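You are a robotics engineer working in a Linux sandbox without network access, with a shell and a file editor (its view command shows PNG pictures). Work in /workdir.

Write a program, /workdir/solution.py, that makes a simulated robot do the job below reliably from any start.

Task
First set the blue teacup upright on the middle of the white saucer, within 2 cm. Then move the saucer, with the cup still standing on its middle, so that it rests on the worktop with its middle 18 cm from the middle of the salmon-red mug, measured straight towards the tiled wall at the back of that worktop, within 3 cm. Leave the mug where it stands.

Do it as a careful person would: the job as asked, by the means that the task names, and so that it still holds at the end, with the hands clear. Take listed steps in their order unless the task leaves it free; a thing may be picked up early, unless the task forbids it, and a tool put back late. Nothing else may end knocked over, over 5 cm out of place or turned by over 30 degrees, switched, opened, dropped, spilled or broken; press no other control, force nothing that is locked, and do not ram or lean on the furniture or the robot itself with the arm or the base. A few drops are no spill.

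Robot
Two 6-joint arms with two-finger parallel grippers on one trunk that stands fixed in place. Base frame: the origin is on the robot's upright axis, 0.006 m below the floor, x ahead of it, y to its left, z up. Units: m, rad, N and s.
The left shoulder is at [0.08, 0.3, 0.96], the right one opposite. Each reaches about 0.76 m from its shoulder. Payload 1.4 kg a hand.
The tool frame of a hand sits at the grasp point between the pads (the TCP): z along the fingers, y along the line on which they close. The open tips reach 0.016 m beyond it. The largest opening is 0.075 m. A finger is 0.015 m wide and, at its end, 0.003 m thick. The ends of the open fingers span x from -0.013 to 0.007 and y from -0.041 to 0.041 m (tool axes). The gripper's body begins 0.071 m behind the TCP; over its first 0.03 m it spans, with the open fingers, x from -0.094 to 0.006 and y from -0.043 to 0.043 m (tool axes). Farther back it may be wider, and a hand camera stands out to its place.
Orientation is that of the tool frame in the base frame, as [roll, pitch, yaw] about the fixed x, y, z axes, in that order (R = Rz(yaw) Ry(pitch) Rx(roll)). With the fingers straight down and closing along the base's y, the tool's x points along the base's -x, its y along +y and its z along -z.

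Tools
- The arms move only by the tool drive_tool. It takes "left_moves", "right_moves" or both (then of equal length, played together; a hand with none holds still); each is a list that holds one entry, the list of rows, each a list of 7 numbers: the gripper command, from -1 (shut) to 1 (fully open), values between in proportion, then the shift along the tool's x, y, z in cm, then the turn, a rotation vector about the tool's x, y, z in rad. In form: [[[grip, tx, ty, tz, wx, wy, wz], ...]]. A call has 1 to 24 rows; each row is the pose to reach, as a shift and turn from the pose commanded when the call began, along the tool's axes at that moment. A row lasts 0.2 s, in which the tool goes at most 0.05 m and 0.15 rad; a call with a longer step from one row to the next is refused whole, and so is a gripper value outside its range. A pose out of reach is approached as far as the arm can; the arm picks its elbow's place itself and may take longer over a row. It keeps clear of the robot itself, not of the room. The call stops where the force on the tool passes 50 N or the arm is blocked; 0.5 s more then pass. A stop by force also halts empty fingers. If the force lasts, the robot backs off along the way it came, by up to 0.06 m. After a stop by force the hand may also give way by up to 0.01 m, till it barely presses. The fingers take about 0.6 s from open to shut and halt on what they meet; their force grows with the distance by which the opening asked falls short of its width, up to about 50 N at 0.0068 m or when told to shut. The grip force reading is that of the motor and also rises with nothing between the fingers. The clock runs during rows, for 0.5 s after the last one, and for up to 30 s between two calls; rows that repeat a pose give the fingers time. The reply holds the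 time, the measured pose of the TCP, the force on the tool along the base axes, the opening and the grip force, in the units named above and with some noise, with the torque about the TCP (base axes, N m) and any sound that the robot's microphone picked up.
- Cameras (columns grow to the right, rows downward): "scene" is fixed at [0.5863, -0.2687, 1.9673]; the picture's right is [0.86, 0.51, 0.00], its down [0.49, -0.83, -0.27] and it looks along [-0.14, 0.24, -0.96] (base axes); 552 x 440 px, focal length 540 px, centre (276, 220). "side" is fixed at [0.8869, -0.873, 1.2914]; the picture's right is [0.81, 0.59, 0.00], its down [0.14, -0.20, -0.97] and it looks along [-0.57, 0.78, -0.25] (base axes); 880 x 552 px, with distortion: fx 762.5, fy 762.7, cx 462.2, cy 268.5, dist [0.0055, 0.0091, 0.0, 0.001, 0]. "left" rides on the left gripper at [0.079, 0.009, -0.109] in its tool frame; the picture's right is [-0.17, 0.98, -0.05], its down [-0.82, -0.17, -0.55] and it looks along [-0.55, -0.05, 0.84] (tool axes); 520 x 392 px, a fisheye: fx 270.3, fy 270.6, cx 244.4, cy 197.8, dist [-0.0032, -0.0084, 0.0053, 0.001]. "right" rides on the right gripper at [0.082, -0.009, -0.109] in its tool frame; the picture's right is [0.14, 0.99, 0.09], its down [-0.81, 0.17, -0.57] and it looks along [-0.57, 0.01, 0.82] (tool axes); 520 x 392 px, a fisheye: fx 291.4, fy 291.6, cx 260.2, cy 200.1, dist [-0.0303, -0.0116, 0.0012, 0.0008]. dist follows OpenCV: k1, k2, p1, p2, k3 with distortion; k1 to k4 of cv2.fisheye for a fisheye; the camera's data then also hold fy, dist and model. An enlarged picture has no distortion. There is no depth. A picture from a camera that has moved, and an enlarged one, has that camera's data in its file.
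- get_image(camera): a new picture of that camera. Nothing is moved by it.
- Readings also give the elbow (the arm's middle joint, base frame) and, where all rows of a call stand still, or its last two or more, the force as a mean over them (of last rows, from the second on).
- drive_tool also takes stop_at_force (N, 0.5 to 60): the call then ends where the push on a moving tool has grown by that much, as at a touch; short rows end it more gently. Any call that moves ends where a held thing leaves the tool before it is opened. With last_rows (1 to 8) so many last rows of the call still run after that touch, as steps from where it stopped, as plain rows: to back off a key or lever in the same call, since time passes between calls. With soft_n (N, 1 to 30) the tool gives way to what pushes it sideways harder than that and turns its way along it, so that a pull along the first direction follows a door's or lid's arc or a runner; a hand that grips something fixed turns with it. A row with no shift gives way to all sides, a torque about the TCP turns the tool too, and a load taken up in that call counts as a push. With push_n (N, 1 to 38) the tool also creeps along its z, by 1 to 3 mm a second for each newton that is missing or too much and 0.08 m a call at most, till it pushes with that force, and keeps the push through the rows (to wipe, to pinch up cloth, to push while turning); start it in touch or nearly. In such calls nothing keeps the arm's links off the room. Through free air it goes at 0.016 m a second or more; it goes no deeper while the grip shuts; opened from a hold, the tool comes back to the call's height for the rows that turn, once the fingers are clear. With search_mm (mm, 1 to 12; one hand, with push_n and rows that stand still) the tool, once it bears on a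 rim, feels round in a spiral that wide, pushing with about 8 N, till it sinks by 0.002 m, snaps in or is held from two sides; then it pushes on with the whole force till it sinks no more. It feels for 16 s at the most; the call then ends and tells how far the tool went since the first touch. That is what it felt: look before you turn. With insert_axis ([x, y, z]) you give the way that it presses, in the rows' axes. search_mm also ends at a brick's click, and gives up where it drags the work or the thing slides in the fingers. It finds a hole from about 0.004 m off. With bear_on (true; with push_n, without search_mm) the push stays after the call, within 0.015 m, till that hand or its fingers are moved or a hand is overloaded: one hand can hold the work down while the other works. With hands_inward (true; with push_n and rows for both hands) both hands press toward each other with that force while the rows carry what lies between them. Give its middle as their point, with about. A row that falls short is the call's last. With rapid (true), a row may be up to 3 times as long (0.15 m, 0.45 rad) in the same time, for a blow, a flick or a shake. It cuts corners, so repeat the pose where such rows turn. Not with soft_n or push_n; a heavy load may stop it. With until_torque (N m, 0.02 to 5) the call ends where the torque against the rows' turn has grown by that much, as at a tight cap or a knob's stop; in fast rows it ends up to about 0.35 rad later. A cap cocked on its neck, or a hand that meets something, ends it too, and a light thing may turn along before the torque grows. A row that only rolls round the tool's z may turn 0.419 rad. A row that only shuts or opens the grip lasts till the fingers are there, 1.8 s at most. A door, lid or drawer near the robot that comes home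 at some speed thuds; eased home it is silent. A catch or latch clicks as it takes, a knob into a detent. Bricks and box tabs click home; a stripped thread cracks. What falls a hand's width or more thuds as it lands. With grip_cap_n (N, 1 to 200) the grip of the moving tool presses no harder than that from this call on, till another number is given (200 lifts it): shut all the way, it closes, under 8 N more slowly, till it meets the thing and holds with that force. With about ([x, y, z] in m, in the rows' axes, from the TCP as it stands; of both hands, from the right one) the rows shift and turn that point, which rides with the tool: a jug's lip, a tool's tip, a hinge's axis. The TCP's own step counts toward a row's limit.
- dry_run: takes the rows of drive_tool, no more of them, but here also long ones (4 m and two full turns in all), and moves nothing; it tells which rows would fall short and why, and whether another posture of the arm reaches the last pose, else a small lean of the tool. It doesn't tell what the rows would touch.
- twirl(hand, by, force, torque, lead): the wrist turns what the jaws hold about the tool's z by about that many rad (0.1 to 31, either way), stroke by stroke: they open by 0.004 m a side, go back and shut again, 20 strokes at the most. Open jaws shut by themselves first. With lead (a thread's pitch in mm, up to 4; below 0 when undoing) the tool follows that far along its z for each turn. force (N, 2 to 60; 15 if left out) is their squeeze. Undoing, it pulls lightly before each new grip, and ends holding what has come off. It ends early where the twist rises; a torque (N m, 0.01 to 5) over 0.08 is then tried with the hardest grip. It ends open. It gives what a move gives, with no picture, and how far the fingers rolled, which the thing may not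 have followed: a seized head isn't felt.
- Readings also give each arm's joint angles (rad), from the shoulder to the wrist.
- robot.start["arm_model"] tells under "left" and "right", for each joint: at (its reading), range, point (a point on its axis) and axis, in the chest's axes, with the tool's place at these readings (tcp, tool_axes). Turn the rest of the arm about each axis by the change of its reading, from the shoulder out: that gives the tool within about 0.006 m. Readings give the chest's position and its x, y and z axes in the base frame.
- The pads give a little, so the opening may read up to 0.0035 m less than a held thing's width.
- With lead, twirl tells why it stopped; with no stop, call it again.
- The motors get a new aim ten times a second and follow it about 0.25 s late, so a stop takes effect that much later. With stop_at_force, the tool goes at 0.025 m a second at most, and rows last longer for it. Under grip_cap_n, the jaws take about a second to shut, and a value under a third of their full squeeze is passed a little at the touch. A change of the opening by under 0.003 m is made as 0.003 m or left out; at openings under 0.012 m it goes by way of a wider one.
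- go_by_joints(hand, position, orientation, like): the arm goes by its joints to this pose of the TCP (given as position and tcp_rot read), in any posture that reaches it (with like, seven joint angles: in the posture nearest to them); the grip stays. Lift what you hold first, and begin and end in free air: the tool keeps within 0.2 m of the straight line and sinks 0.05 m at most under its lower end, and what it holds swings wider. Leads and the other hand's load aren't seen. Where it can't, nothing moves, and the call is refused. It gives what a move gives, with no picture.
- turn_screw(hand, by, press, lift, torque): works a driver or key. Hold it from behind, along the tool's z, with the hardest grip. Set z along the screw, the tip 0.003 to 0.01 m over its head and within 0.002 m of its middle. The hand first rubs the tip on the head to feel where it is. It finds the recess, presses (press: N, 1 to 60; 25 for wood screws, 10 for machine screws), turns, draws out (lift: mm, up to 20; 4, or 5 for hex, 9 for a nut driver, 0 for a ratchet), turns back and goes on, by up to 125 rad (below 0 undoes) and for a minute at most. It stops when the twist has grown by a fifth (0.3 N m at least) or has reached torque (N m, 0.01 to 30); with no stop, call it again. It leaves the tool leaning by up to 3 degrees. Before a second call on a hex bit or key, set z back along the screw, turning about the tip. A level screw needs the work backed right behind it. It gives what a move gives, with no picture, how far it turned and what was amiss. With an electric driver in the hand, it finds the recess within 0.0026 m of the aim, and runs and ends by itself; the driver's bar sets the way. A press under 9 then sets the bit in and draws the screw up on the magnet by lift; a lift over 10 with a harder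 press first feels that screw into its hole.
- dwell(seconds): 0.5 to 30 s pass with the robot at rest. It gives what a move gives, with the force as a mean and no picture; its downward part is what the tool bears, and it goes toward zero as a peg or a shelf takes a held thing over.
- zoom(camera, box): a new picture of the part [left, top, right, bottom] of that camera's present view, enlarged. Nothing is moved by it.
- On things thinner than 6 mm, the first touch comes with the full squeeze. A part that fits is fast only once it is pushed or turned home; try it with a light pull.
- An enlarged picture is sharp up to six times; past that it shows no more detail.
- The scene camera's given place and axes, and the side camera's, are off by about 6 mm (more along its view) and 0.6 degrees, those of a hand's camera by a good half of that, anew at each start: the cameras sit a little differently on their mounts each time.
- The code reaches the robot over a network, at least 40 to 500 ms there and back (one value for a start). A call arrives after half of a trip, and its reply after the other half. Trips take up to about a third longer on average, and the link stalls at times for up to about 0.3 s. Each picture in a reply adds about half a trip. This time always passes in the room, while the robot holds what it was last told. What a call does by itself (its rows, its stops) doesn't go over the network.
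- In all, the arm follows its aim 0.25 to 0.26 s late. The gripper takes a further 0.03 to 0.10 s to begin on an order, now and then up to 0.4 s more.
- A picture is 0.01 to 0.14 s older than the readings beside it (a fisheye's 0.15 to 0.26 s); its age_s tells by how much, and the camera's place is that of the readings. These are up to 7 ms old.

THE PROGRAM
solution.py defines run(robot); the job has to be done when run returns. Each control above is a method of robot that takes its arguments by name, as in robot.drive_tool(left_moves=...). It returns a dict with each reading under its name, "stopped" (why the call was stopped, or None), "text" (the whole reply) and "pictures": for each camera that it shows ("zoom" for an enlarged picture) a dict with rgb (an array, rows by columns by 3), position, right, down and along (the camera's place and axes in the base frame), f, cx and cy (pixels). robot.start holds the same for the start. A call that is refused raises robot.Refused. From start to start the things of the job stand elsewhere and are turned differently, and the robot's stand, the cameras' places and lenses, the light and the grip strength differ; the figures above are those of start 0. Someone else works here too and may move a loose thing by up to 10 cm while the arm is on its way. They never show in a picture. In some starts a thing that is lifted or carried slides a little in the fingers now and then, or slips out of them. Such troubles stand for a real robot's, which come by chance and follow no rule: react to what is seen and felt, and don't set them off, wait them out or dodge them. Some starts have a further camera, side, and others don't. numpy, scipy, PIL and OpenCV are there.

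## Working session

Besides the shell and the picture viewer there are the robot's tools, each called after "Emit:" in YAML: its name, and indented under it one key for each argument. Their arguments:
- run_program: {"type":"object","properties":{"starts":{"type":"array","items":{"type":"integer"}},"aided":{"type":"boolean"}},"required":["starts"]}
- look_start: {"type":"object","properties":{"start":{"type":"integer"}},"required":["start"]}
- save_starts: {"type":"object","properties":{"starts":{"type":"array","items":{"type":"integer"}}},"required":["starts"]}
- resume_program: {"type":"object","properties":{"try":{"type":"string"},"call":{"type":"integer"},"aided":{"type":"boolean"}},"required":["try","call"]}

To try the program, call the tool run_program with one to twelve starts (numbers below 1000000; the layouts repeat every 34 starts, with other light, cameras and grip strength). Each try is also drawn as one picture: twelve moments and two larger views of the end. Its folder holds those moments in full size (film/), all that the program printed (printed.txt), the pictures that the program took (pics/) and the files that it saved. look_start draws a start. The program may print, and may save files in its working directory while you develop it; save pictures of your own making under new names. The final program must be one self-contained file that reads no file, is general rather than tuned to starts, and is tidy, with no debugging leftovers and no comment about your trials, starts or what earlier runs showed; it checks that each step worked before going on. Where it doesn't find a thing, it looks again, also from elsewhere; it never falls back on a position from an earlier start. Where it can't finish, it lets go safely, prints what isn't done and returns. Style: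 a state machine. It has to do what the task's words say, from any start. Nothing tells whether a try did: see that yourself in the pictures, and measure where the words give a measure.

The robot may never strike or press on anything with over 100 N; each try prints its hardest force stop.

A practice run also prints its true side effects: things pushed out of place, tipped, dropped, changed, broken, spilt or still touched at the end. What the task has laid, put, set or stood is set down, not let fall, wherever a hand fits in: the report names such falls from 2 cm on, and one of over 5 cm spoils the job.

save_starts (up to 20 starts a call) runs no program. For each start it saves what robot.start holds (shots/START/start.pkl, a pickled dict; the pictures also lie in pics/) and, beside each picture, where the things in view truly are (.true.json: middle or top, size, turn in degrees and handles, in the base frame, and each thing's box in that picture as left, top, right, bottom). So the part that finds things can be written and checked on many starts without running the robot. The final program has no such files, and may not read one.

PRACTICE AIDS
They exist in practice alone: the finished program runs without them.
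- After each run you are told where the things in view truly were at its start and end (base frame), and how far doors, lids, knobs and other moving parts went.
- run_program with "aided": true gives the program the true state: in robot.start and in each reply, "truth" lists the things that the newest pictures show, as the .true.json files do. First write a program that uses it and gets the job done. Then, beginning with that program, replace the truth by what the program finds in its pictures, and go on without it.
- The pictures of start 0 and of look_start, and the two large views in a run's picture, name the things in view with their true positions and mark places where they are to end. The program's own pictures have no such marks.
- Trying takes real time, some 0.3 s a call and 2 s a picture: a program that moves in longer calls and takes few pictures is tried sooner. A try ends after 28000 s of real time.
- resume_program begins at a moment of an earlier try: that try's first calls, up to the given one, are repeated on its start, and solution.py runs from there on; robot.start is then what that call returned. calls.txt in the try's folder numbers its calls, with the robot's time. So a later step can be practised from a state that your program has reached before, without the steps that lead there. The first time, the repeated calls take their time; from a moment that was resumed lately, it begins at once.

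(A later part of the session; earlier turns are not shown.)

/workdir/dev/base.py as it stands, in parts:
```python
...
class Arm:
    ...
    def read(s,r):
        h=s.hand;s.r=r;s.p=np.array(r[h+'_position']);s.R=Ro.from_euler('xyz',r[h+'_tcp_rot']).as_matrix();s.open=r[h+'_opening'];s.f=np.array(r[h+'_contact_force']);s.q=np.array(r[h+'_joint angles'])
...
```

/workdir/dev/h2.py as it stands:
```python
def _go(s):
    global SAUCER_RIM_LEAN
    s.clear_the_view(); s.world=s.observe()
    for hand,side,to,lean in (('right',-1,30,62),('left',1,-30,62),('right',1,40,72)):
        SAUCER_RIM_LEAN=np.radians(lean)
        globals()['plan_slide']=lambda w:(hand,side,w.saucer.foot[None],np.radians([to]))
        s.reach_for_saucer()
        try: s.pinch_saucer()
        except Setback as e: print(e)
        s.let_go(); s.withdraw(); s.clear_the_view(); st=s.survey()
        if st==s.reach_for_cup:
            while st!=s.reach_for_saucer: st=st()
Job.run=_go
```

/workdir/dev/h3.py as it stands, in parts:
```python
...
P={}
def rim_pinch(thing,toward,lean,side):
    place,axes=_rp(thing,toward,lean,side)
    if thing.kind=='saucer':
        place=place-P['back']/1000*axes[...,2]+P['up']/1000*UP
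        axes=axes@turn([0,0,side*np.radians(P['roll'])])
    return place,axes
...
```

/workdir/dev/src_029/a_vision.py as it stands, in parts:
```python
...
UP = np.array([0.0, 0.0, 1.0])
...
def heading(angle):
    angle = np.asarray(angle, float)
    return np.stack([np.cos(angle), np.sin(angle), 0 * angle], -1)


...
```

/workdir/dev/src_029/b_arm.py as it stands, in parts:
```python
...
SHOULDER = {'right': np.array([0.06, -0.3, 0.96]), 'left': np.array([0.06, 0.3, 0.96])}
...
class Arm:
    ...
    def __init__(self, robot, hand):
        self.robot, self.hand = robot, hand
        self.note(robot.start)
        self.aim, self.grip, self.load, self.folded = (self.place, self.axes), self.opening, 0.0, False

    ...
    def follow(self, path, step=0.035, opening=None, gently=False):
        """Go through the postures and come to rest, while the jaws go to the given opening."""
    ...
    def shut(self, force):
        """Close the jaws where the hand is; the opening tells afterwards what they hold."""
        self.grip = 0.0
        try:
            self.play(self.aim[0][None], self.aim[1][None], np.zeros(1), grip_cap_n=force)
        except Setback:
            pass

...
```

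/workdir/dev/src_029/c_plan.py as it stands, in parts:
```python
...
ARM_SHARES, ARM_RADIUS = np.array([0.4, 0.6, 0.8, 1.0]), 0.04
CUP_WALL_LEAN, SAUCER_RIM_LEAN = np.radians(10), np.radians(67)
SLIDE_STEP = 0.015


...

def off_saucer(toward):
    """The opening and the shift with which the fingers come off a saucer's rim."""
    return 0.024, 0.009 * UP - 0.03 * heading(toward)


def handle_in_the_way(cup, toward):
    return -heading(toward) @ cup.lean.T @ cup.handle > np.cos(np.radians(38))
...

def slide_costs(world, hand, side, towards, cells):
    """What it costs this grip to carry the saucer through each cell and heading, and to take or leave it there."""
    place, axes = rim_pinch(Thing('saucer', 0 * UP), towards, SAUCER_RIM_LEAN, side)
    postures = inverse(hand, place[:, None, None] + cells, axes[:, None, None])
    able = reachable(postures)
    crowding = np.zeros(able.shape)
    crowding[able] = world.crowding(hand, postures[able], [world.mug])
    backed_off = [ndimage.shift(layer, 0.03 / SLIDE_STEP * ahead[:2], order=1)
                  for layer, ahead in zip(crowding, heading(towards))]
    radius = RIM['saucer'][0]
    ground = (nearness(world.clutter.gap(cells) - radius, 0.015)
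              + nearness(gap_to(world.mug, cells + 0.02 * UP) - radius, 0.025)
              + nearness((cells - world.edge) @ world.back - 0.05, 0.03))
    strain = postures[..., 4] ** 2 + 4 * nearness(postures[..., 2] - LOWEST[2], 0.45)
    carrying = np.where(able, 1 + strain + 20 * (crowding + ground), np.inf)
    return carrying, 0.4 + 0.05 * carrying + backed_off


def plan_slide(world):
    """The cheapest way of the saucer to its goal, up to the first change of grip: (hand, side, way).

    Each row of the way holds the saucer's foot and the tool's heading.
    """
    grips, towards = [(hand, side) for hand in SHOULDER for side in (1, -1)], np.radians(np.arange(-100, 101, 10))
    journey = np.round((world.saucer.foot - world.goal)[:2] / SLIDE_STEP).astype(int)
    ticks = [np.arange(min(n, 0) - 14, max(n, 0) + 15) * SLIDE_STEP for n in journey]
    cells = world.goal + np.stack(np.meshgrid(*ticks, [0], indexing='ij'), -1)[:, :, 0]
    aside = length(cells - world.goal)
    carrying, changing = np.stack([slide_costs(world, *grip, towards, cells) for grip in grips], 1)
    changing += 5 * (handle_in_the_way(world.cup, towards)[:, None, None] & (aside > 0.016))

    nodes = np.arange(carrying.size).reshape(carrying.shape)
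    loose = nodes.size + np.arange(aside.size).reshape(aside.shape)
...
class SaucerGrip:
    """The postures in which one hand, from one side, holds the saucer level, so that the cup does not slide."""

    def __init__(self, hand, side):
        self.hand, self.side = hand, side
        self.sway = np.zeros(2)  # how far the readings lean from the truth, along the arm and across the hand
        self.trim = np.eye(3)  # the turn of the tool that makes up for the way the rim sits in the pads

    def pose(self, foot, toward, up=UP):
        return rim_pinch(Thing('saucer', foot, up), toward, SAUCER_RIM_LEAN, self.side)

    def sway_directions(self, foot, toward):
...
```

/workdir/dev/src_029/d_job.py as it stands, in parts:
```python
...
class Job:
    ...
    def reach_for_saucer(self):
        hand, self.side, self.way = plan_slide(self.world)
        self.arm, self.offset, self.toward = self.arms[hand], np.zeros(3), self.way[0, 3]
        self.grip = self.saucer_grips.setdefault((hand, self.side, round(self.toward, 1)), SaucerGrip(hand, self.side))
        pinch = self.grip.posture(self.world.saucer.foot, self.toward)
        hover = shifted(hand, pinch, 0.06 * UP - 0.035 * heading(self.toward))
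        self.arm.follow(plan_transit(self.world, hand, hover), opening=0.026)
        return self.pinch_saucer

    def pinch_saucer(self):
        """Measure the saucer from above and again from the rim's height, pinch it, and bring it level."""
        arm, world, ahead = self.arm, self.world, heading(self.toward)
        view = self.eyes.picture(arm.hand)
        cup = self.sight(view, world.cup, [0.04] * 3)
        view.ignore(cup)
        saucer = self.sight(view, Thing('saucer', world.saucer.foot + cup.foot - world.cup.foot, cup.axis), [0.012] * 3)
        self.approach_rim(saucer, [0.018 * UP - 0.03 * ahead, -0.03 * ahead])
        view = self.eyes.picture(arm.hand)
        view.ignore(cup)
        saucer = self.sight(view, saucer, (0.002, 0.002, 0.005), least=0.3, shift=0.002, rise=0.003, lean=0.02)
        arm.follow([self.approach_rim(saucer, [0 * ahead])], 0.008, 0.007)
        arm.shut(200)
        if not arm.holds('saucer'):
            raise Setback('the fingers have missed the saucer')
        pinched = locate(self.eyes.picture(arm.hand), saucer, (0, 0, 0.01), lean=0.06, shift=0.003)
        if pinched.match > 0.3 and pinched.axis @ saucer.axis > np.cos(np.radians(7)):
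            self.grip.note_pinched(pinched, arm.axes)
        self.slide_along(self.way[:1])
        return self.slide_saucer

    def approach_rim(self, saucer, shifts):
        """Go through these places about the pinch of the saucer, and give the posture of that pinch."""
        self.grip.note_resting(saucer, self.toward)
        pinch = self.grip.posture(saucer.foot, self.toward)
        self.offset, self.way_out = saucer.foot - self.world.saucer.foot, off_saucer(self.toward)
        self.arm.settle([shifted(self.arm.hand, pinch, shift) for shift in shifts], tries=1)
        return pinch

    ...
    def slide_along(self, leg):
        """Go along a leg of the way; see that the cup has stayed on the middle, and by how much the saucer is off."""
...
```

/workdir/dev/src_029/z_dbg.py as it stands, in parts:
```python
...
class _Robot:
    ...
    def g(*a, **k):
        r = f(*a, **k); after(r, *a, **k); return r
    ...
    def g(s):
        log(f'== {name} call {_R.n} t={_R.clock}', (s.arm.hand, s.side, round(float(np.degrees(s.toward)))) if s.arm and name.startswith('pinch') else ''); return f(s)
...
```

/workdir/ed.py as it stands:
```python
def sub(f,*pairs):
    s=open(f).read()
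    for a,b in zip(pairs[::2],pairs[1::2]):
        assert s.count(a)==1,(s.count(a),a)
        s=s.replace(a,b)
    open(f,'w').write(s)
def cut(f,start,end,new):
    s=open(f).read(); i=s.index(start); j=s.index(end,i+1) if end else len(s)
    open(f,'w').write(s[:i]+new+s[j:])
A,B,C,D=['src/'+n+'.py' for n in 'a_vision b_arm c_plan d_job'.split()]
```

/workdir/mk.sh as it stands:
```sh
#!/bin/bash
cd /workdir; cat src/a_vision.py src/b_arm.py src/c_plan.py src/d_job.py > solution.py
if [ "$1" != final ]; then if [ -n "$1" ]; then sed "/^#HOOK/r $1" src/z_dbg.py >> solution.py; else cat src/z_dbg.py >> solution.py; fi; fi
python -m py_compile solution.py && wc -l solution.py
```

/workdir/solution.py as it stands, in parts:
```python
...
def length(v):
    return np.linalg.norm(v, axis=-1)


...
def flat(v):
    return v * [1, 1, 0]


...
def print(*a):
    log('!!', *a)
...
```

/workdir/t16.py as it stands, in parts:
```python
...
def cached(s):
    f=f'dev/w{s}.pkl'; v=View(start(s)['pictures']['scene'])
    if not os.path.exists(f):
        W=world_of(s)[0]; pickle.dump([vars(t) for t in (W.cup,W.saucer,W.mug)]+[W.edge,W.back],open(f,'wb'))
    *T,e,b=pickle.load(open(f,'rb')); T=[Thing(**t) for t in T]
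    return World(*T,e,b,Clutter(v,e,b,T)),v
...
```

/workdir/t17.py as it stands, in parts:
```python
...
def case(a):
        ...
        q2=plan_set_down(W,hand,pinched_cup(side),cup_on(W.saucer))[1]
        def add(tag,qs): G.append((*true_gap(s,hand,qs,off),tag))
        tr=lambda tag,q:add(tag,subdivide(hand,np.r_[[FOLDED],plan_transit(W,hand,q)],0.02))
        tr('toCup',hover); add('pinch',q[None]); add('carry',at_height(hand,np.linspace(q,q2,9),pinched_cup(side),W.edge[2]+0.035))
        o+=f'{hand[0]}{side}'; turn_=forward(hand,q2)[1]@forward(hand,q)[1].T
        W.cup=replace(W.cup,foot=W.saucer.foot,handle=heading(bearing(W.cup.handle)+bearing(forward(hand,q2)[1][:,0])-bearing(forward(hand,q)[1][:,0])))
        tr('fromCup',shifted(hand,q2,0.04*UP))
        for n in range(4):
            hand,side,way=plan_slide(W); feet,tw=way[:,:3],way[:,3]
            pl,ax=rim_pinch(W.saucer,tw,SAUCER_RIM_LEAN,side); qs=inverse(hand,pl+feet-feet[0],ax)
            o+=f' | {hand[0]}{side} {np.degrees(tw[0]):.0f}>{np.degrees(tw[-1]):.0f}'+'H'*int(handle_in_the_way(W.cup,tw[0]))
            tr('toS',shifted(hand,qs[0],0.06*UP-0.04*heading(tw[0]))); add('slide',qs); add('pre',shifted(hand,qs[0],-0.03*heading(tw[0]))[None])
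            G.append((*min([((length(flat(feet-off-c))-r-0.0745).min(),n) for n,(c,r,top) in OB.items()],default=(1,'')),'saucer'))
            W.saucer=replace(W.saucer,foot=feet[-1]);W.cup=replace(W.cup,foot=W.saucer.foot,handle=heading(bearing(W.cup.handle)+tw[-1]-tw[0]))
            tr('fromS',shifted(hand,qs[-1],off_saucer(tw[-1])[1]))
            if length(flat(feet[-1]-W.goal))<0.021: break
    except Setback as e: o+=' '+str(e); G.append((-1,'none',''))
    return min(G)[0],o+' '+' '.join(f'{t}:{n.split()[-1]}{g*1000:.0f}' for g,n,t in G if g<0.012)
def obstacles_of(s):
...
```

```bash
cd /workdir && python - <<'E'
from ed import *
sub(C,"CUP_WALL_LEAN, SAUCER_RIM_LEAN = np.radians(10), np.radians(67)\n",
"CUP_WALL_LEAN, SAUCER_RIM_LEAN = np.radians(10), np.radians(67)\nSAUCER_LEANS = SAUCER_RIM_LEAN, np.radians(40)  # the pads flat on the rim, or wedged on it from above\n",
'''def off_saucer(toward):
    """The opening and the shift with which the fingers come off a saucer's rim."""
    return 0.024, 0.009 * UP - 0.03 * heading(toward)


''','',
"def slide_costs(world, hand, side, towards, cells):","def slide_costs(world, hand, side, lean, towards, cells):",
"towards, SAUCER_RIM_LEAN, side)\n    postures","towards, lean, side)\n    postures",
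"    grips, towards = [(hand, side) for hand in SHOULDER for side in (1, -1)], np.radians(np.arange(-100, 101, 10))\n",
"    grips = [(hand, side, lean) for hand in SHOULDER for side in (1, -1) for lean in SAUCER_LEANS]\n    towards = np.radians(np.arange(-100, 101, 10))\n",
"(hand, side, way).","(hand, side, lean, way).",
'''    def __init__(self, hand, side):
        self.hand, self.side = hand, side
''','''    def __init__(self, hand, side, lean):
        self.hand, self.side, self.lean = hand, side, lean
        self.wedged = lean < SAUCER_RIM_LEAN
''',
'''toward, SAUCER_RIM_LEAN, self.side)
''','''toward, self.lean, self.side)

    def before_rim(self, toward):
        """The shift that takes the open fingers off the rim."""
        slope = SAUCER_RIM_LEAN - self.lean
        return 0.03 * (np.sin(slope) * UP - np.cos(slope) * heading(toward))

    def way_out(self, toward):
        return 0.024, self.before_rim(toward) + 0.009 * UP
''')
sub(D,"hand, self.side, self.way = plan_slide(self.world)","hand, self.side, lean, self.way = plan_slide(self.world)",
"        self.grip = self.saucer_grips.setdefault((hand, self.side, round(self.toward, 1)), SaucerGrip(hand, self.side))\n",
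"        key = hand, self.side, lean, round(self.toward, 1)\n        self.grip = self.saucer_grips.setdefault(key, SaucerGrip(*key[:3]))\n",
"0.06 * UP - 0.035 * heading(self.toward))","0.06 * UP + 1.15 * self.grip.before_rim(self.toward))",
"arm, world, ahead = self.arm, self.world, heading(self.toward)","arm, world, before = self.arm, self.world, self.grip.before_rim(self.toward)",
"[0.018 * UP - 0.03 * ahead, -0.03 * ahead]","[before + 0.018 * UP, before]",
"""        arm.follow([self.approach_rim(saucer, [0 * ahead])], 0.008, 0.007)
        arm.shut(200)
""","""        arm.follow([self.approach_rim(saucer, [0 * before])], 0.008, 0.016 if self.grip.wedged else 0.007)
        arm.shut(5 if self.grip.wedged else 200)
""",
"off_saucer(self.toward)","self.grip.way_out(self.toward)","off_saucer(toward)","self.grip.way_out(toward)")
s=open('t17.py').read()
s=s.replace("hand,side,way=plan_slide(W)","hand,side,lean,way=plan_slide(W); g=SaucerGrip(hand,side,lean)").replace("SAUCER_RIM_LEAN,side","lean,side").replace("off_saucer(tw[-1])","g.way_out(tw[-1])").replace("-0.03*heading(tw[0])","g.before_rim(tw[0])").replace("0.06*UP-0.04*heading(tw[0])","0.06*UP+1.15*g.before_rim(tw[0])").replace("{hand[0]}{side} {np","{hand[0]}{side}{\"W\"*int(g.wedged)} {np")
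s=s.replace("for g,n,t in G if g<0.012","for g,n,t in G if g<0.012")
open('t17.py','w').write(s)
E
echo "SAUCER_LEANS=(np.radians(40),); MOST_ROUNDS=5" > dev/h2.py; ./mk.sh final; time OMP_NUM_THREADS=1 python t17.py 21 123 157 0 1 2 3 4 5; head -20 t16.py
```

```text
1173 solution.py
[ 0.231 -0.3    1.039] [(array([-0.631,  0.024,  1.345,  1.529,  0.008, -0.625]), [-0.632, 0.024, 0.0, 1.585, 1.529, 1.578, -0.627]), (array([-0.006,  0.085,  1.287,  1.531, -0.006,  0.004]), [0.005, 0.086, 0.0, 1.527, 1.531, 1.576, -0.005])]
21.0 r1 | l-1 -30>-10 | l1 -70>-40 | l-1W -40>-30 pinch:bottle2 carry:bottle3 slide:bottle1 fromS:bottle9 toS:bottle10 fromS:roll-17
21.1 r1 | l-1 -30>20 | l1W -50>-10 toCup:bottle11 slide:bottle-11
21.2 r1 | r1 -30>60 | l-1W -40>-30 toCup:bottle4 carry:bottle-3 slide:bottle11 fromS:roll-17
123.0 r-1 | r-1 -10>60 | l1W -40>-10 
123.1 r-1 | l1W -40>-40 | r-1 -20>60 | l1W -40>-10 carry:bottle9
123.2 r1 | r-1 -10>40 | l1W -40>-10 toCup:bottle3 carry:bottle10 slide:bottle-1
157.0 r-1 | l-1 -40>0 | l1 -70>-30 | l1W -30>-10 
157.1 r1 | l1W -40>-40 | r-1 40>60 | l1W -40>-10 carry:bottle-2 fromS:trivet10
157.2 r-1 | l-1W -40>-30 | l-1 -40>10 | l1 -60>-30 | l1W -30>-10 carry:bottle4
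1.0 r1 | r-1W 70>80 | r1W -30>40 
1.1 r1 | r-1W 70>80 | r1W -30>40 
1.2 l-1 | r-1W 70>80 | r1W -30>40 
3.0 r-1 | r-1W 20>40 | r1 60>60 
3.1 r1 | r-1W 20>40 | r1 60>60 
3.2 r-1 | r-1W 20>40 | r1 60>60 
4.0 r1 | r1W -20>50 | r1 60>60 
4.2 r1 | r1W -20>50 | r1 60>60 
27 cases; touching 5 under 12 mm 7
from t14 import *
import copy
ALL=[*range(40),*range(102,136),148,153,157]
def cached(s):
    f=f'dev/w{s}.pkl'; v=View(start(s)['pictures']['scene'])
    if not os.path.exists(f):
        W=world_of(s)[0]; pickle.dump([vars(t) for t in (W.cup,W.saucer,W.mug)]+[W.edge,W.back],open(f,'wb'))
    *T,e,b=pickle.load(open(f,'rb')); T=[Thing(**t) for t in T]
    return World(*T,e,b,Clutter(v,e,b,T)),v
def plan_view(W,v):
    X,Y=np.meshgrid(np.arange(0.92,0.2,-RES),np.arange(0.45,-0.45,-RES),indexing='ij'); P=np.stack([X,Y,X*0+W.edge[2]],-1); uv=v.project(P).astype(np.float32)
    im=cv2.remap(v.camera['rgb'][:,:,::-1],uv[...,0],uv[...,1],cv2.INTER_LINEAR)
    for k,c in(('any',(0,255,0)),('slim',(0,0,255))):
        m=W.clutter.gap(P,k)<0.002; im[m&~ndimage.binary_erosion(m)]=c
    return im
if __name__=='__main__':
    ss=[int(a) for a in sys.argv[1:]]
    cv2.imwrite('v/a.png',mont([plan_view(*cached(s)) for s in ss],6,ss))
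real	0m32.779s
user	0m59.037s
sys	0m1.946s
```

```bash
cd /workdir && cat > t21.py <<'E'
from t16 import *
import solution as S
for L in (40,48):
  S.SAUCER_LEANS=(np.radians(L),); o=[]
  for s in range(34):
    W,v=cached(s); W.cup=replace(W.cup,foot=W.saucer.foot,handle=heading(0))
    try:
        h,sd,l,way=plan_slide(W); o.append(f'{s}:{h[0]}{sd} {length(flat(way[-1,:3]-W.goal))*1000:.0f}')
    except Setback as e: o.append(f'{s}:-')
  print(L,*o,sep=', ')
E
OMP_NUM_THREADS=1 python t21.py | tail -2; ./mk.sh dev/h2.py
```

```text
40, 0:r1 0, 1:r-1 255, 2:r1 0, 3:r1 81, 4:r1 64, 5:r1 0, 6:r1 0, 7:r-1 0, 8:r1 0, 9:r1 0, 10:r1 0, 11:r-1 0, 12:r-1 0, 13:r-1 0, 14:r1 75, 15:r1 0, 16:r1 0, 17:r1 0, 18:r-1 0, 19:r-1 0, 20:r-1 0, 21:l-1 190, 22:r-1 0, 23:r1 0, 24:r-1 0, 25:r1 0, 26:r1 0, 27:r1 54, 28:r1 0, 29:r-1 0, 30:r-1 0, 31:r1 0, 32:r1 0, 33:r-1 0
48, 0:r1 0, 1:r-1 255, 2:r1 0, 3:r1 81, 4:r1 64, 5:r1 0, 6:r1 0, 7:r-1 0, 8:r1 0, 9:r1 0, 10:r1 0, 11:r-1 0, 12:r-1 0, 13:r-1 0, 14:r1 75, 15:r1 0, 16:r1 0, 17:r1 0, 18:r-1 0, 19:r-1 0, 20:r-1 0, 21:l-1 190, 22:r-1 0, 23:r1 0, 24:r-1 0, 25:r1 0, 26:r1 0, 27:r1 54, 28:r1 0, 29:r-1 0, 30:r-1 0, 31:r1 0, 32:r1 0, 33:r-1 0
1230 solution.py
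```

```bash
cd /workdir && sed -i 's/S.SAUCER_LEANS=(np.radians(L),)/plan_slide.__globals__["SAUCER_LEANS"]=(np.radians(L),)/; s/^import solution as S//' t21.py && OMP_NUM_THREADS=1 python t21.py | tail -2
```

```text
40, 0:r1 0, 1:r-1 255, 2:r1 0, 3:l-1 0, 4:l-1 0, 5:r1 0, 6:r1 0, 7:r-1 0, 8:l-1 0, 9:r1 15, 10:r1 15, 11:r1 15, 12:r-1 0, 13:r-1 0, 14:l1 0, 15:r1 0, 16:r1 0, 17:r1 0, 18:r-1 0, 19:l-1 0, 20:l-1 0, 21:r1 190, 22:r-1 0, 23:l-1 0, 24:l-1 0, 25:r1 0, 26:l-1 0, 27:l-1 0, 28:r1 0, 29:l-1 0, 30:l-1 0, 31:r1 0, 32:l1 15, 33:r1 0
48, 0:r-1 0, 1:r1 15, 2:r1 0, 3:l-1 15, 4:l-1 15, 5:r1 0, 6:r-1 0, 7:r-1 0, 8:l-1 15, 9:r1 0, 10:r1 0, 11:r1 0, 12:r-1 0, 13:r-1 0, 14:r1 0, 15:r-1 0, 16:r-1 0, 17:r-1 0, 18:r-1 0, 19:r1 0, 20:r1 15, 21:r1 204, 22:r-1 0, 23:l-1 15, 24:r1 15, 25:r-1 0, 26:l-1 15, 27:r1 15, 28:r-1 0, 29:r1 0, 30:r1 15, 31:r1 0, 32:l1 95, 33:r1 0
```

Emit:
run_program:
  starts: [0,2,5,7]
  aided: true

```text
start 0: the program ran to its end; ended at 89 s after 57 calls; force stops 0; side effects: none; picture: runs/030_start0/film.png
truly, at the start (base frame, m): teacup middle [0.66, -0.175, 0.946], turned -86.0 degrees; saucer middle [0.477, -0.122, 0.925], turned -28.0 degrees; deep worktop top [0.881, -0.154, 0.916], turned -97.0 degrees; lid middle [0.403, -0.345, 1.01], turned -160.0 degrees; spice jar middle [0.403, -0.345, 0.965], turned -160.0 degrees; squash bottle middle [0.545, 0.195, 1.029], turned -151.0 degrees; squash bottle cap middle [0.545, 0.195, 1.139], turned -151.0 degrees; mug middle [0.473, 0.029, 0.961], turned 83.0 degrees; teaspoon middle [0.571, -0.545, 0.923], turned 34.0 degrees; top drawer unit drawer middle [0.526, -0.446, 0.784], slid to 0.0 (shut 0.0, open 0.475); trivet middle [0.61, -0.384, 0.924], turned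 -37.0 degrees
truly, at the end (base frame, m): teacup middle [0.659, -0.02, 0.953], turned -28.0 degrees; saucer middle [0.653, -0.011, 0.925], turned -1.0 degrees; deep worktop top [0.881, -0.154, 0.916], turned -97.0 degrees; lid middle [0.403, -0.345, 1.01], turned -160.0 degrees; spice jar middle [0.403, -0.345, 0.965], turned -160.0 degrees; squash bottle middle [0.545, 0.195, 1.029], turned -151.0 degrees; squash bottle cap middle [0.545, 0.195, 1.139], turned -151.0 degrees; mug middle [0.473, 0.029, 0.961], turned 83.0 degrees; trivet middle [0.61, -0.384, 0.924], turned -37.0 degrees; top drawer unit drawer middle [0.526, -0.446, 0.784], slid to 0.0 (shut 0.0, open 0.475); teaspoon middle [0.571, -0.545, 0.923], turned 34.0 degrees
truly, parts that move: top drawer unit drawer slides from 0 (shut) to 475 (open) mm: 0 at the start, 0 to 0 on the way, 0 at the end; second drawer unit drawer slides from 0 (shut) to 475 (open) mm: 0 at the start, 0 to 0 on the way, 0 at the end

start 2: the program ran to its end; ended at 108 s after 69 calls; force stops 0; side effects: none; picture: runs/030_start2/film.png
truly, at the start (base frame, m): teacup middle [0.704, -0.182, 0.937], turned -84.0 degrees; saucer middle [0.527, -0.077, 0.916], turned -92.0 degrees; deep worktop top [0.858, -0.111, 0.906], turned -93.0 degrees; mug middle [0.429, 0.193, 0.956], turned 87.0 degrees; teaspoon middle [0.576, -0.532, 0.913], turned 37.0 degrees; top drawer unit drawer middle [0.524, -0.427, 0.775], slid to 0.0 (shut 0.0, open 0.475); trivet middle [0.634, -0.358, 0.915], turned -56.0 degrees
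truly, at the end (base frame, m): teacup middle [0.622, 0.168, 0.943], turned 2.0 degrees; saucer middle [0.609, 0.167, 0.916], turned -72.0 degrees; deep worktop top [0.858, -0.111, 0.906], turned -93.0 degrees; mug middle [0.429, 0.193, 0.956], turned 87.0 degrees; top drawer unit drawer middle [0.524, -0.427, 0.775], slid to 0.0 (shut 0.0, open 0.475); trivet middle [0.634, -0.358, 0.915], turned -56.0 degrees; teaspoon middle [0.576, -0.532, 0.913], turned 37.0 degrees
truly, parts that move: top drawer unit drawer slides from 0 (shut) to 475 (open) mm: 0 at the start, 0 to 0 on the way, 0 at the end; second drawer unit drawer slides from 0 (shut) to 475 (open) mm: 0 at the start, 0 to 0 on the way, 0 at the end; right crockery cupboard door turns from 0 (shut) to 108 (open) degrees: 0 at the start, 0 to 0 on the way, 0 at the end

start 5: the program ran to its end; ended at 113 s after 77 calls; force stops 1, the hardest at 50 N; side effects: none; picture: runs/030_start5/film.png
truly, at the start (base frame, m): teacup middle [0.694, -0.073, 0.933], turned -107.0 degrees; saucer middle [0.459, -0.083, 0.912], turned -145.0 degrees; deep worktop top [0.851, -0.07, 0.902], turned -90.0 degrees; mug middle [0.411, 0.213, 0.952], turned 90.0 degrees; lid middle [0.481, 0.361, 0.996], turned -61.0 degrees; spice jar middle [0.481, 0.361, 0.952], turned -61.0 degrees; condiment bottle middle [0.504, -0.335, 1.018], turned 158.0 degrees; lid middle [0.504, -0.335, 1.129], turned 158.0 degrees; teaspoon middle [0.585, -0.538, 0.909], turned 3.0 degrees; top drawer unit drawer middle [0.531, -0.401, 0.771], slid to 0.0 (shut 0.0, open 0.475); juice glass middle [0.635, -0.63, 0.943], turned -111.0 degrees
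truly, at the end (base frame, m): teacup middle [0.505, -0.064, 0.939], turned -74.0 degrees; saucer middle [0.504, -0.052, 0.912], turned -137.0 degrees; deep worktop top [0.851, -0.07, 0.902], turned -90.0 degrees; mug middle [0.411, 0.213, 0.952], turned 90.0 degrees; lid middle [0.481, 0.361, 0.996], turned -61.0 degrees; spice jar middle [0.481, 0.361, 0.952], turned -61.0 degrees; condiment bottle middle [0.504, -0.335, 1.018], turned 158.0 degrees; lid middle [0.504, -0.335, 1.129], turned 158.0 degrees; top drawer unit drawer middle [0.531, -0.401, 0.771], slid to 0.0 (shut 0.0, open 0.475)
truly, parts that move: top drawer unit drawer slides from 0 (shut) to 475 (open) mm: 0 at the start, 0 to 0 on the way, 0 at the end; second drawer unit drawer slides from 0 (shut) to 475 (open) mm: 0 at the start, 0 to 0 on the way, 0 at the end

start 7: the program ran to its end; ended at 125 s after 94 calls; force stops 0; side effects: none; picture: runs/030_start7/film.png
truly, at the start (base frame, m): teacup middle [0.615, -0.1, 0.936], turned -91.0 degrees; saucer middle [0.458, -0.203, 0.915], turned 13.0 degrees; deep worktop top [0.843, -0.099, 0.905], turned -91.0 degrees; mug middle [0.408, -0.012, 0.954], turned 89.0 degrees; top drawer unit drawer middle [0.52, -0.427, 0.774], slid to 0.0 (shut 0.0, open 0.475); teaspoon middle [0.574, -0.544, 0.912], turned 1.0 degrees; trivet middle [0.645, -0.325, 0.914], turned -44.0 degrees
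truly, at the end (base frame, m): teacup middle [0.471, -0.18, 0.942], turned -82.0 degrees; saucer middle [0.46, -0.186, 0.915], turned 19.0 degrees; deep worktop top [0.843, -0.099, 0.905], turned -91.0 degrees; mug middle [0.408, -0.012, 0.954], turned 89.0 degrees; top drawer unit drawer middle [0.52, -0.427, 0.774], slid to 0.0 (shut 0.0, open 0.475); trivet middle [0.645, -0.325, 0.914], turned -44.0 degrees
truly, parts that move: top drawer unit drawer slides from 0 (shut) to 475 (open) mm: 0 at the start, 0 to 0 on the way, 0 at the end; second drawer unit drawer slides from 0 (shut) to 475 (open) mm: 0 at the start, 0 to 0 on the way, 0 at the end
```

```bash
cd /workdir && for s in 0 2 5 7; do echo "--- $s"; sed -n '/== pinch_saucer/,$p' runs/030_start$s/log.txt | grep -vE " fit | search |== (sur|rea|with|let)" | cut -c1-150 | head -24; done
```

```text
--- 0
== pinch_saucer call 35 t=53.3 ('right', -1, 20)
  37 go [ 383 -151  952] err[-1  0 -2] b39 e2.09 L0.0 o0.0271 T[ 474 -120  953]y-56t0 S[ 477 -122  925]y-28t0
  39 go [ 411 -140  937] err[ 0  1 -2] b39 e2.04 L0.0 o0.0271 T[ 474 -120  953]y-56t0 S[ 477 -122  925]y-28t0
  40 go [ 411 -141  940] err[ 0 -1  1] b39 e2.05 L0.0 o0.0161 T[ 475 -120  953]y-56t0 S[ 477 -122  925]y-28t0
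  41 shut5 [ 410 -141  939] o0.006 T[ 477 -120  953]y-56t1 S[ 481 -121  926]y-29t1
  43 go [ 410 -141  940] err[ 0 -1  1] b40 e2.06 L0.0 o0.0059 T[ 478 -119  953]y-56t1 S[ 481 -121  926]y-29t1
== slide_saucer call 44 t=62.4 
  45 go [ 468 -154  938] err[-2  1 -1] b40 e1.83 L0.0 o0.0061 T[ 532 -126  953]y-51t0 S[ 537 -127  925]y-24t0
  47 go [ 558 -116  939] err[ 0 -3  0] b40 e1.21 L0.0 o0.006 T[612 -74 953]y-35t0 S[618 -72 925]y-8t0
  49 go [598 -63 941] err[ 2 -6  2] b40 e0.68 L0.0 o0.006 T[648 -14 953]y-28t0 S[653 -11 925]y-1t0
  51 go [599 -64 941] err[ 1 -1  0] b40 e0.69 L0.0 o0.024 T[648 -14 953]y-28t0 S[653 -11 925]y-1t0
  52 go [581 -83 961] err[ 1  0 -3] b40 e0.80 L0.0 o0.024 T[648 -14 953]y-28t0 S[653 -11 925]y-1t0
  53 go [ 238 -221 1052] err[0 0 2] b31 e1.82 L0.0 o0.024 T[648 -14 953]y-28t0 S[653 -11 925]y-1t0
!! Done: the cup stands on the saucer, and the saucer behind the mug.
!! END cup [-5 -3] t0 saucer [4 0] t=88.2
--- 2
== pinch_saucer call 45 t=70.6 ('right', 1, 40)
  47 go [ 453 -137  950] err[ 0 -1 -1] b44 e1.97 L0.0 o0.0271 T[529 -76 943]y-19t0 S[527 -77 916]y-92t0
  49 go [ 473 -120  939] err[ 1 -2  3] b44 e1.91 L0.0 o0.0271 T[529 -76 943]y-19t0 S[527 -77 916]y-92t0
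  50 go [ 473 -118  939] err[1 1 3] b45 e1.91 L0.0 o0.016 T[529 -76 943]y-19t0 S[527 -77 916]y-92t0
  51 shut5 [ 476 -117  940] o0.0097 T[531 -75 943]y-19t1 S[529 -76 916]y-92t1
  53 go [ 476 -117  940] err[4 1 4] b48 e1.96 L0.0 o0.009 T[531 -75 943]y-19t0 S[530 -75 916]y-93t0
== slide_saucer call 54 t=79.9 
  55 go [444 -47 939] err[ 3 -2  3] b48 e1.93 L0.0 o0.009 T[501  -8 943]y-19t0 S[500  -9 916]y-93t0
  57 go [487  49 940] err[1 0 5] b48 e1.49 L0.0 o0.009 T[538  95 943]y-14t0 S[537  94 916]y-88t0
  59 go [572 113 942] err[0 3 6] b48 e0.81 L0.0 o0.009 T[606 172 943]y2t0 S[606 170 916]y-72t0
  61 go [576 109 943] err[0 5 7] b48 e0.80 L0.0 o0.009 T[609 169 943]y2t1 S[609 167 916]y-72t1
  63 go [576 109 944] err[0 0 1] b48 e0.80 L0.0 o0.0239 T[609 168 943]y2t0 S[609 167 916]y-72t0
  64 go [562  86 963] err[ 0  0 -3] b48 e0.94 L0.0 o0.0239 T[609 168 943]y2t0 S[609 167 916]y-72t0
  65 go [ 260 -202 1068] err[-2 -1  1] b30 e1.82 L0.0 o0.0239 T[609 168 943]y2t0 S[609 167 916]y-72t0
!! Done: the cup stands on the saucer, and the saucer behind the mug.
!! END cup [0 1] t0 saucer [1 4] t=106.9
--- 5
== pinch_saucer call 35 t=53.2 ('right', 1, 30)
  37 go [ 372 -142  927] err[-1 -1 -3] b38 e2.18 L0.0 o0.0266 T[460 -80 939]y-81t0 S[459 -83 912]y-145t0
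  39 go [ 400 -129  918] err[2 0 2] b39 e2.11 L0.0 o0.0266 T[479 -67 939]y-79t0 S[477 -71 912]y-142t0
  40 go [ 399 -129  917] err[1 0 1] b39 e2.11 L0.0 o0.0157 T[478 -67 939]y-78t0 S[477 -70 912]y-142t0
  41 shut5 [ 398 -129  916] o0.0 T[478 -67 939]y-78t0 S[477 -70 912]y-142t0
!! pinch_saucer: the fingers have missed the saucer
  42 go [ 400 -128  918] err[2 1 2] b39 e2.11 L0.0 o0.0237 T[478 -67 939]y-78t0 S[477 -70 912]y-142t0
  43 go [ 376 -142  940] err[1 1 1] b39 e2.15 L0.0 o0.0237 T[478 -67 939]y-78t0 S[477 -70 912]y-142t0
  44 go [ 255 -220 1058] err[ 0  0 -1] b31 e1.84 L0.0 o0.0237 T[478 -67 939]y-78t0 S[477 -70 912]y-142t0
  50 go [ 387 -125 1004] err[-1  2 -3] b38 e1.85 L0.0 o0.0269 T[478 -67 939]y-78t0 S[477 -70 912]y-142t0
== pinch_saucer call 50 t=75.6 ('right', 1, 30)
  52 go [ 390 -129  929] err[-1  0 -2] b38 e2.09 L0.0 o0.0269 T[478 -67 939]y-78t0 S[477 -70 912]y-142t0
  54 go [ 417 -117  919] err[ 0 -1  3] b39 e2.03 L0.0 o0.0269 T[495 -56 939]y-75t0 S[494 -60 912]y-139t0
  55 go [ 417 -116  917] err[0 0 1] b39 e2.03 L0.0 o0.0166 T[495 -56 939]y-75t0 S[494 -60 912]y-139t0
  56 shut5 [ 417 -115  915] o0.0 T[495 -56 939]y-75t0 S[494 -60 912]y-139t0
!! pinch_saucer: the fingers have missed the saucer
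  57 go [ 419 -114  918] err[3 2 3] b40 e2.03 L0.0 o0.0243 T[496 -56 939]y-74t0 S[498 -57 912]y-138t0
  58 go [ 394 -128  938] err[1 0 1] b39 e2.07 L0.0 o0.0243 T[496 -56 939]y-74t0 S[498 -57 912]y-138t0
  59 go [ 255 -220 1060] err[-1  1  0] b30 e1.83 L0.0 o0.0243 T[496 -56 939]y-74t0 S[498 -57 912]y-138t0
  65 go [ 417 -127 1003] err[-1  0 -3] b39 e1.82 L0.0 o0.0243 T[496 -56 939]y-74t0 S[498 -57 912]y-138t0
== pinch_saucer call 65 t=98.7 ('right', 1, 40)
  67 go [ 422 -128  928] err[ 0  1 -2] b39 e2.02 L0.0 o0.0243 T[496 -56 939]y-74t0 S[498 -57 912]y-138t0
  69 go [ 431 -121  918] err[-15  -8   2] b37 e1.95 L0.0 o0.0246 T[499 -54 939]y-74t0 S[501 -55 912]y-138t0
     TEXT ['stops so far: 1, the hardest at 50 N', 'stopped in row 3 (right hand): the force on the tool passed its limit at 50 N (the readings are fr
--- 7
== pinch_saucer call 35 t=49.8 ('right', -1, 50)
  37 go [ 395 -278  949] err[ 1 -1 -1] b42 e1.79 L0.0 o0.0274 T[ 460 -200  942]y-93t0 S[ 458 -203  915]y13t0
  39 go [ 410 -258  934] err[0 0 0] b42 e1.81 L0.0 o0.0274 T[ 460 -200  942]y-93t0 S[ 458 -203  915]y13t0
  40 go [ 410 -259  934] err[ 0 -1  0] b42 e1.82 L0.0 o0.0163 T[ 460 -200  942]y-93t0 S[ 458 -203  915]y13t0
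  41 shut5 [ 413 -254  942] o0.006 T[ 469 -175  944]y-91t5 S[ 459 -195  917]y16t5
  43 go [ 411 -257  935] err[1 1 0] b50 e1.89 L0.0 o0.006 T[ 468 -178  942]y-91t0 S[ 458 -196  915]y16t0
!! pinch_saucer: the cup has shifted on the saucer
  45 go [ 412 -257  935] err[0 0 0] b51 e1.89 L0.0 o0.0239 T[ 467 -178  942]y-91t0 S[ 458 -196  915]y16t0
  46 go [ 393 -279  955] err[-2 -1 -2] b50 e1.85 L0.0 o0.0239 T[ 467 -178  942]y-91t0 S[ 458 -196  915]y16t0
  47 go [ 233 -340 1043] err[1 2 1] b30 e1.82 L0.0 o0.0239 T[ 467 -178  942]y-91t0 S[ 458 -196  915]y16t0
  52 go [ 467 -204 1065] err[-1 -3 -3] b17 e0.60 L0.0 o0.0299 T[ 467 -178  942]y-91t0 S[ 458 -196  915]y16t0
== pinch_cup call 52 t=72.5 ('right', -1, 50)
  54 go [ 438 -207 1010] err[-1 -1 -2] b10 e0.88 L0.0 o0.0299 T[ 467 -178  942]y-91t0 S[ 458 -196  915]y16t0
  56 go [ 437 -210 1008] err[-1  0 -1] b10 e0.91 L0.0 o0.0299 T[ 467 -178  942]y-91t0 S[ 458 -196  915]y16t0
  57 go [ 442 -206  974] err[1 1 0] b10 e1.06 L0.0 o0.0299 T[ 467 -178  942]y-91t0 S[ 458 -196  915]y16t0
  58 shut7 [ 441 -206  972] o0.0053 T[ 472 -180  942]y-97t0 S[ 458 -196  915]y16t0
  59 shut15 [ 442 -206  972] o0.0053 T[ 472 -180  942]y-97t0 S[ 458 -196  915]y16t0
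  60 shut30 [ 442 -206  972] o0.0048 T[ 472 -180  942]y-97t0 S[ 458 -196  915]y16t0
== carry_cup call 60 t=82.6 
  61 go [ 437 -207 1000] err[ 2  0 -1] b14 e1.08 L1.5 o0.0048 T[ 469 -181  970]y-97t4 S[ 458 -196  915]y16t0
  63 go [ 434 -229 1002] err[-1  0  0] b11 e0.96 L1.5 o0.0048 T[ 456 -194  972]y-80t3 S[ 458 -196  915]y16t0
== place_cup call 63 t=86.7 
  65 go [ 435 -227  987] err[ 0 -1  1] b11 e1.00 L1.5 o0.0048 T[ 459 -194  957]y-85t1 S[ 458 -196  915]y16t0
  67 go [ 436 -227  978] err[0 0 0] b11 e1.04 L1.5 o0.0048 T[ 460 -195  947]y-85t0 S[ 458 -196  915]y16t0
```

```bash
cd /workdir && python - <<'E'
from ed import *
sub(C,"slope = SAUCER_RIM_LEAN - self.lean","slope = 2 * (SAUCER_RIM_LEAN - self.lean)")
sub(D,"""        arm.follow([self.approach_rim(saucer, [0 * before])], 0.008, 0.016 if self.grip.wedged else 0.007)
        arm.shut(5 if self.grip.wedged else 200)
""","""        if self.grip.wedged:
            arm.follow([self.approach_rim(saucer, [0.004 * UP])], 0.008, 0.012)
            self.offset = self.offset - 0.01 * UP
            self.slide_along(self.way[:1])
            return self.slide_saucer
        arm.follow([self.approach_rim(saucer, [0 * before])], 0.008, 0.007)
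        arm.shut(200)
""")
E
./mk.sh dev/h2.py
```

```text
1235 solution.py
```

Emit:
run_program:
  starts: [5,7,19]
  aided: true

```text
start 5: the program ran to its end; ended at 164 s after 102 calls; force stops 0; side effects: none; picture: runs/031_start5/film.png
truly, at the start (base frame, m): teacup middle [0.694, -0.073, 0.933], turned -107.0 degrees; saucer middle [0.459, -0.083, 0.912], turned -145.0 degrees; deep worktop top [0.851, -0.07, 0.902], turned -90.0 degrees; mug middle [0.411, 0.213, 0.952], turned 90.0 degrees; lid middle [0.481, 0.361, 0.996], turned -61.0 degrees; spice jar middle [0.481, 0.361, 0.952], turned -61.0 degrees; condiment bottle middle [0.504, -0.335, 1.018], turned 158.0 degrees; lid middle [0.504, -0.335, 1.129], turned 158.0 degrees; teaspoon middle [0.585, -0.538, 0.909], turned 3.0 degrees; top drawer unit drawer middle [0.531, -0.401, 0.771], slid to 0.0 (shut 0.0, open 0.475); juice glass middle [0.635, -0.63, 0.943], turned -111.0 degrees
truly, at the end (base frame, m): teacup middle [0.6, 0.188, 0.939], turned -59.0 degrees; saucer middle [0.598, 0.195, 0.912], turned -158.0 degrees; deep worktop top [0.851, -0.07, 0.902], turned -90.0 degrees; mug middle [0.411, 0.213, 0.952], turned 90.0 degrees; lid middle [0.481, 0.361, 0.996], turned -61.0 degrees; spice jar middle [0.481, 0.361, 0.952], turned -61.0 degrees; condiment bottle middle [0.504, -0.335, 1.018], turned 158.0 degrees; lid middle [0.504, -0.335, 1.129], turned 158.0 degrees; top drawer unit drawer middle [0.531, -0.401, 0.771], slid to 0.0 (shut 0.0, open 0.475)
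truly, parts that move: top drawer unit drawer slides from 0 (shut) to 475 (open) mm: 0 at the start, 0 to 0 on the way, 0 at the end; second drawer unit drawer slides from 0 (shut) to 475 (open) mm: 0 at the start, 0 to 0 on the way, 0 at the end; right crockery cupboard door turns from 0 (shut) to 108 (open) degrees: 0 at the start, 0 to 0 on the way, 0 at the end

start 7: the program ran to its end; ended at 81 s after 54 calls; force stops 0; side effects: none; picture: runs/031_start7/film.png
truly, at the start (base frame, m): teacup middle [0.615, -0.1, 0.936], turned -91.0 degrees; saucer middle [0.458, -0.203, 0.915], turned 13.0 degrees; deep worktop top [0.843, -0.099, 0.905], turned -91.0 degrees; mug middle [0.408, -0.012, 0.954], turned 89.0 degrees; top drawer unit drawer middle [0.52, -0.427, 0.774], slid to 0.0 (shut 0.0, open 0.475); teaspoon middle [0.574, -0.544, 0.912], turned 1.0 degrees; trivet middle [0.645, -0.325, 0.914], turned -44.0 degrees
truly, at the end (base frame, m): teacup middle [0.595, -0.042, 0.942], turned -78.0 degrees; saucer middle [0.591, -0.033, 0.915], turned 26.0 degrees; deep worktop top [0.843, -0.099, 0.905], turned -91.0 degrees; mug middle [0.408, -0.012, 0.954], turned 89.0 degrees; top drawer unit drawer middle [0.52, -0.427, 0.774], slid to 0.0 (shut 0.0, open 0.475); trivet middle [0.645, -0.325, 0.914], turned -44.0 degrees
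truly, parts that move: top drawer unit drawer slides from 0 (shut) to 475 (open) mm: 0 at the start, 0 to 0 on the way, 0 at the end; second drawer unit drawer slides from 0 (shut) to 475 (open) mm: 0 at the start, 0 to 0 on the way, 0 at the end

start 19: the program ran to its end; ended at 204 s after 111 calls; force stops 0; side effects: none; picture: runs/031_start19/film.png
truly, at the start (base frame, m): teacup middle [0.755, -0.135, 0.947], turned -91.0 degrees; saucer middle [0.522, -0.036, 0.926], turned -74.0 degrees; deep worktop top [0.914, -0.064, 0.916], turned -87.0 degrees; mug middle [0.469, 0.153, 0.963], turned 93.0 degrees; spice jar middle [0.519, -0.238, 0.966], turned 111.0 degrees; lid middle [0.519, -0.238, 1.011], turned 111.0 degrees; potato masher middle [0.532, 0.321, 1.033], turned 179.0 degrees; top drawer unit drawer middle [0.611, -0.41, 0.785], slid to 0.0 (shut 0.0, open 0.475); left crockery cupboard door middle [0.377, 0.377, 0.517], turned to 0.0 degrees (shut 0.0, open 108.0); second drawer unit drawer middle [0.611, -0.41, 0.642], slid to 0.0 (shut 0.0, open 0.475); trivet middle [0.729, -0.312, 0.925], turned -67.0 degrees; right crockery cupboard door middle [0.392, 0.048, 0.517], turned to 0.0 degrees (shut 0.0, open 108.0); teaspoon middle [0.682, -0.501, 0.923], turned 1.0 degrees
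truly, at the end (base frame, m): teacup middle [0.631, 0.14, 0.954], turned -157.0 degrees; saucer middle [0.644, 0.138, 0.926], turned -164.0 degrees; deep worktop top [0.914, -0.064, 0.916], turned -87.0 degrees; mug middle [0.452, 0.171, 0.963], turned 103.0 degrees; lid middle [0.519, -0.238, 1.011], turned 111.0 degrees; spice jar middle [0.519, -0.238, 0.966], turned 111.0 degrees; potato masher middle [0.532, 0.322, 1.033], turned -180.0 degrees
truly, parts that move: top drawer unit drawer slides from 0 (shut) to 475 (open) mm: 0 at the start, 0 to 0 on the way, 0 at the end; left crockery cupboard door turns from 0 (shut) to 108 (open) degrees: 0 at the start, 0 to 0 on the way, 0 at the end; second drawer unit drawer slides from 0 (shut) to 475 (open) mm: 0 at the start, 0 to 0 on the way, 0 at the end; right crockery cupboard door turns from 0 (shut) to 108 (open) degrees: 0 at the start, 0 to 0 on the way, 0 at the end
```

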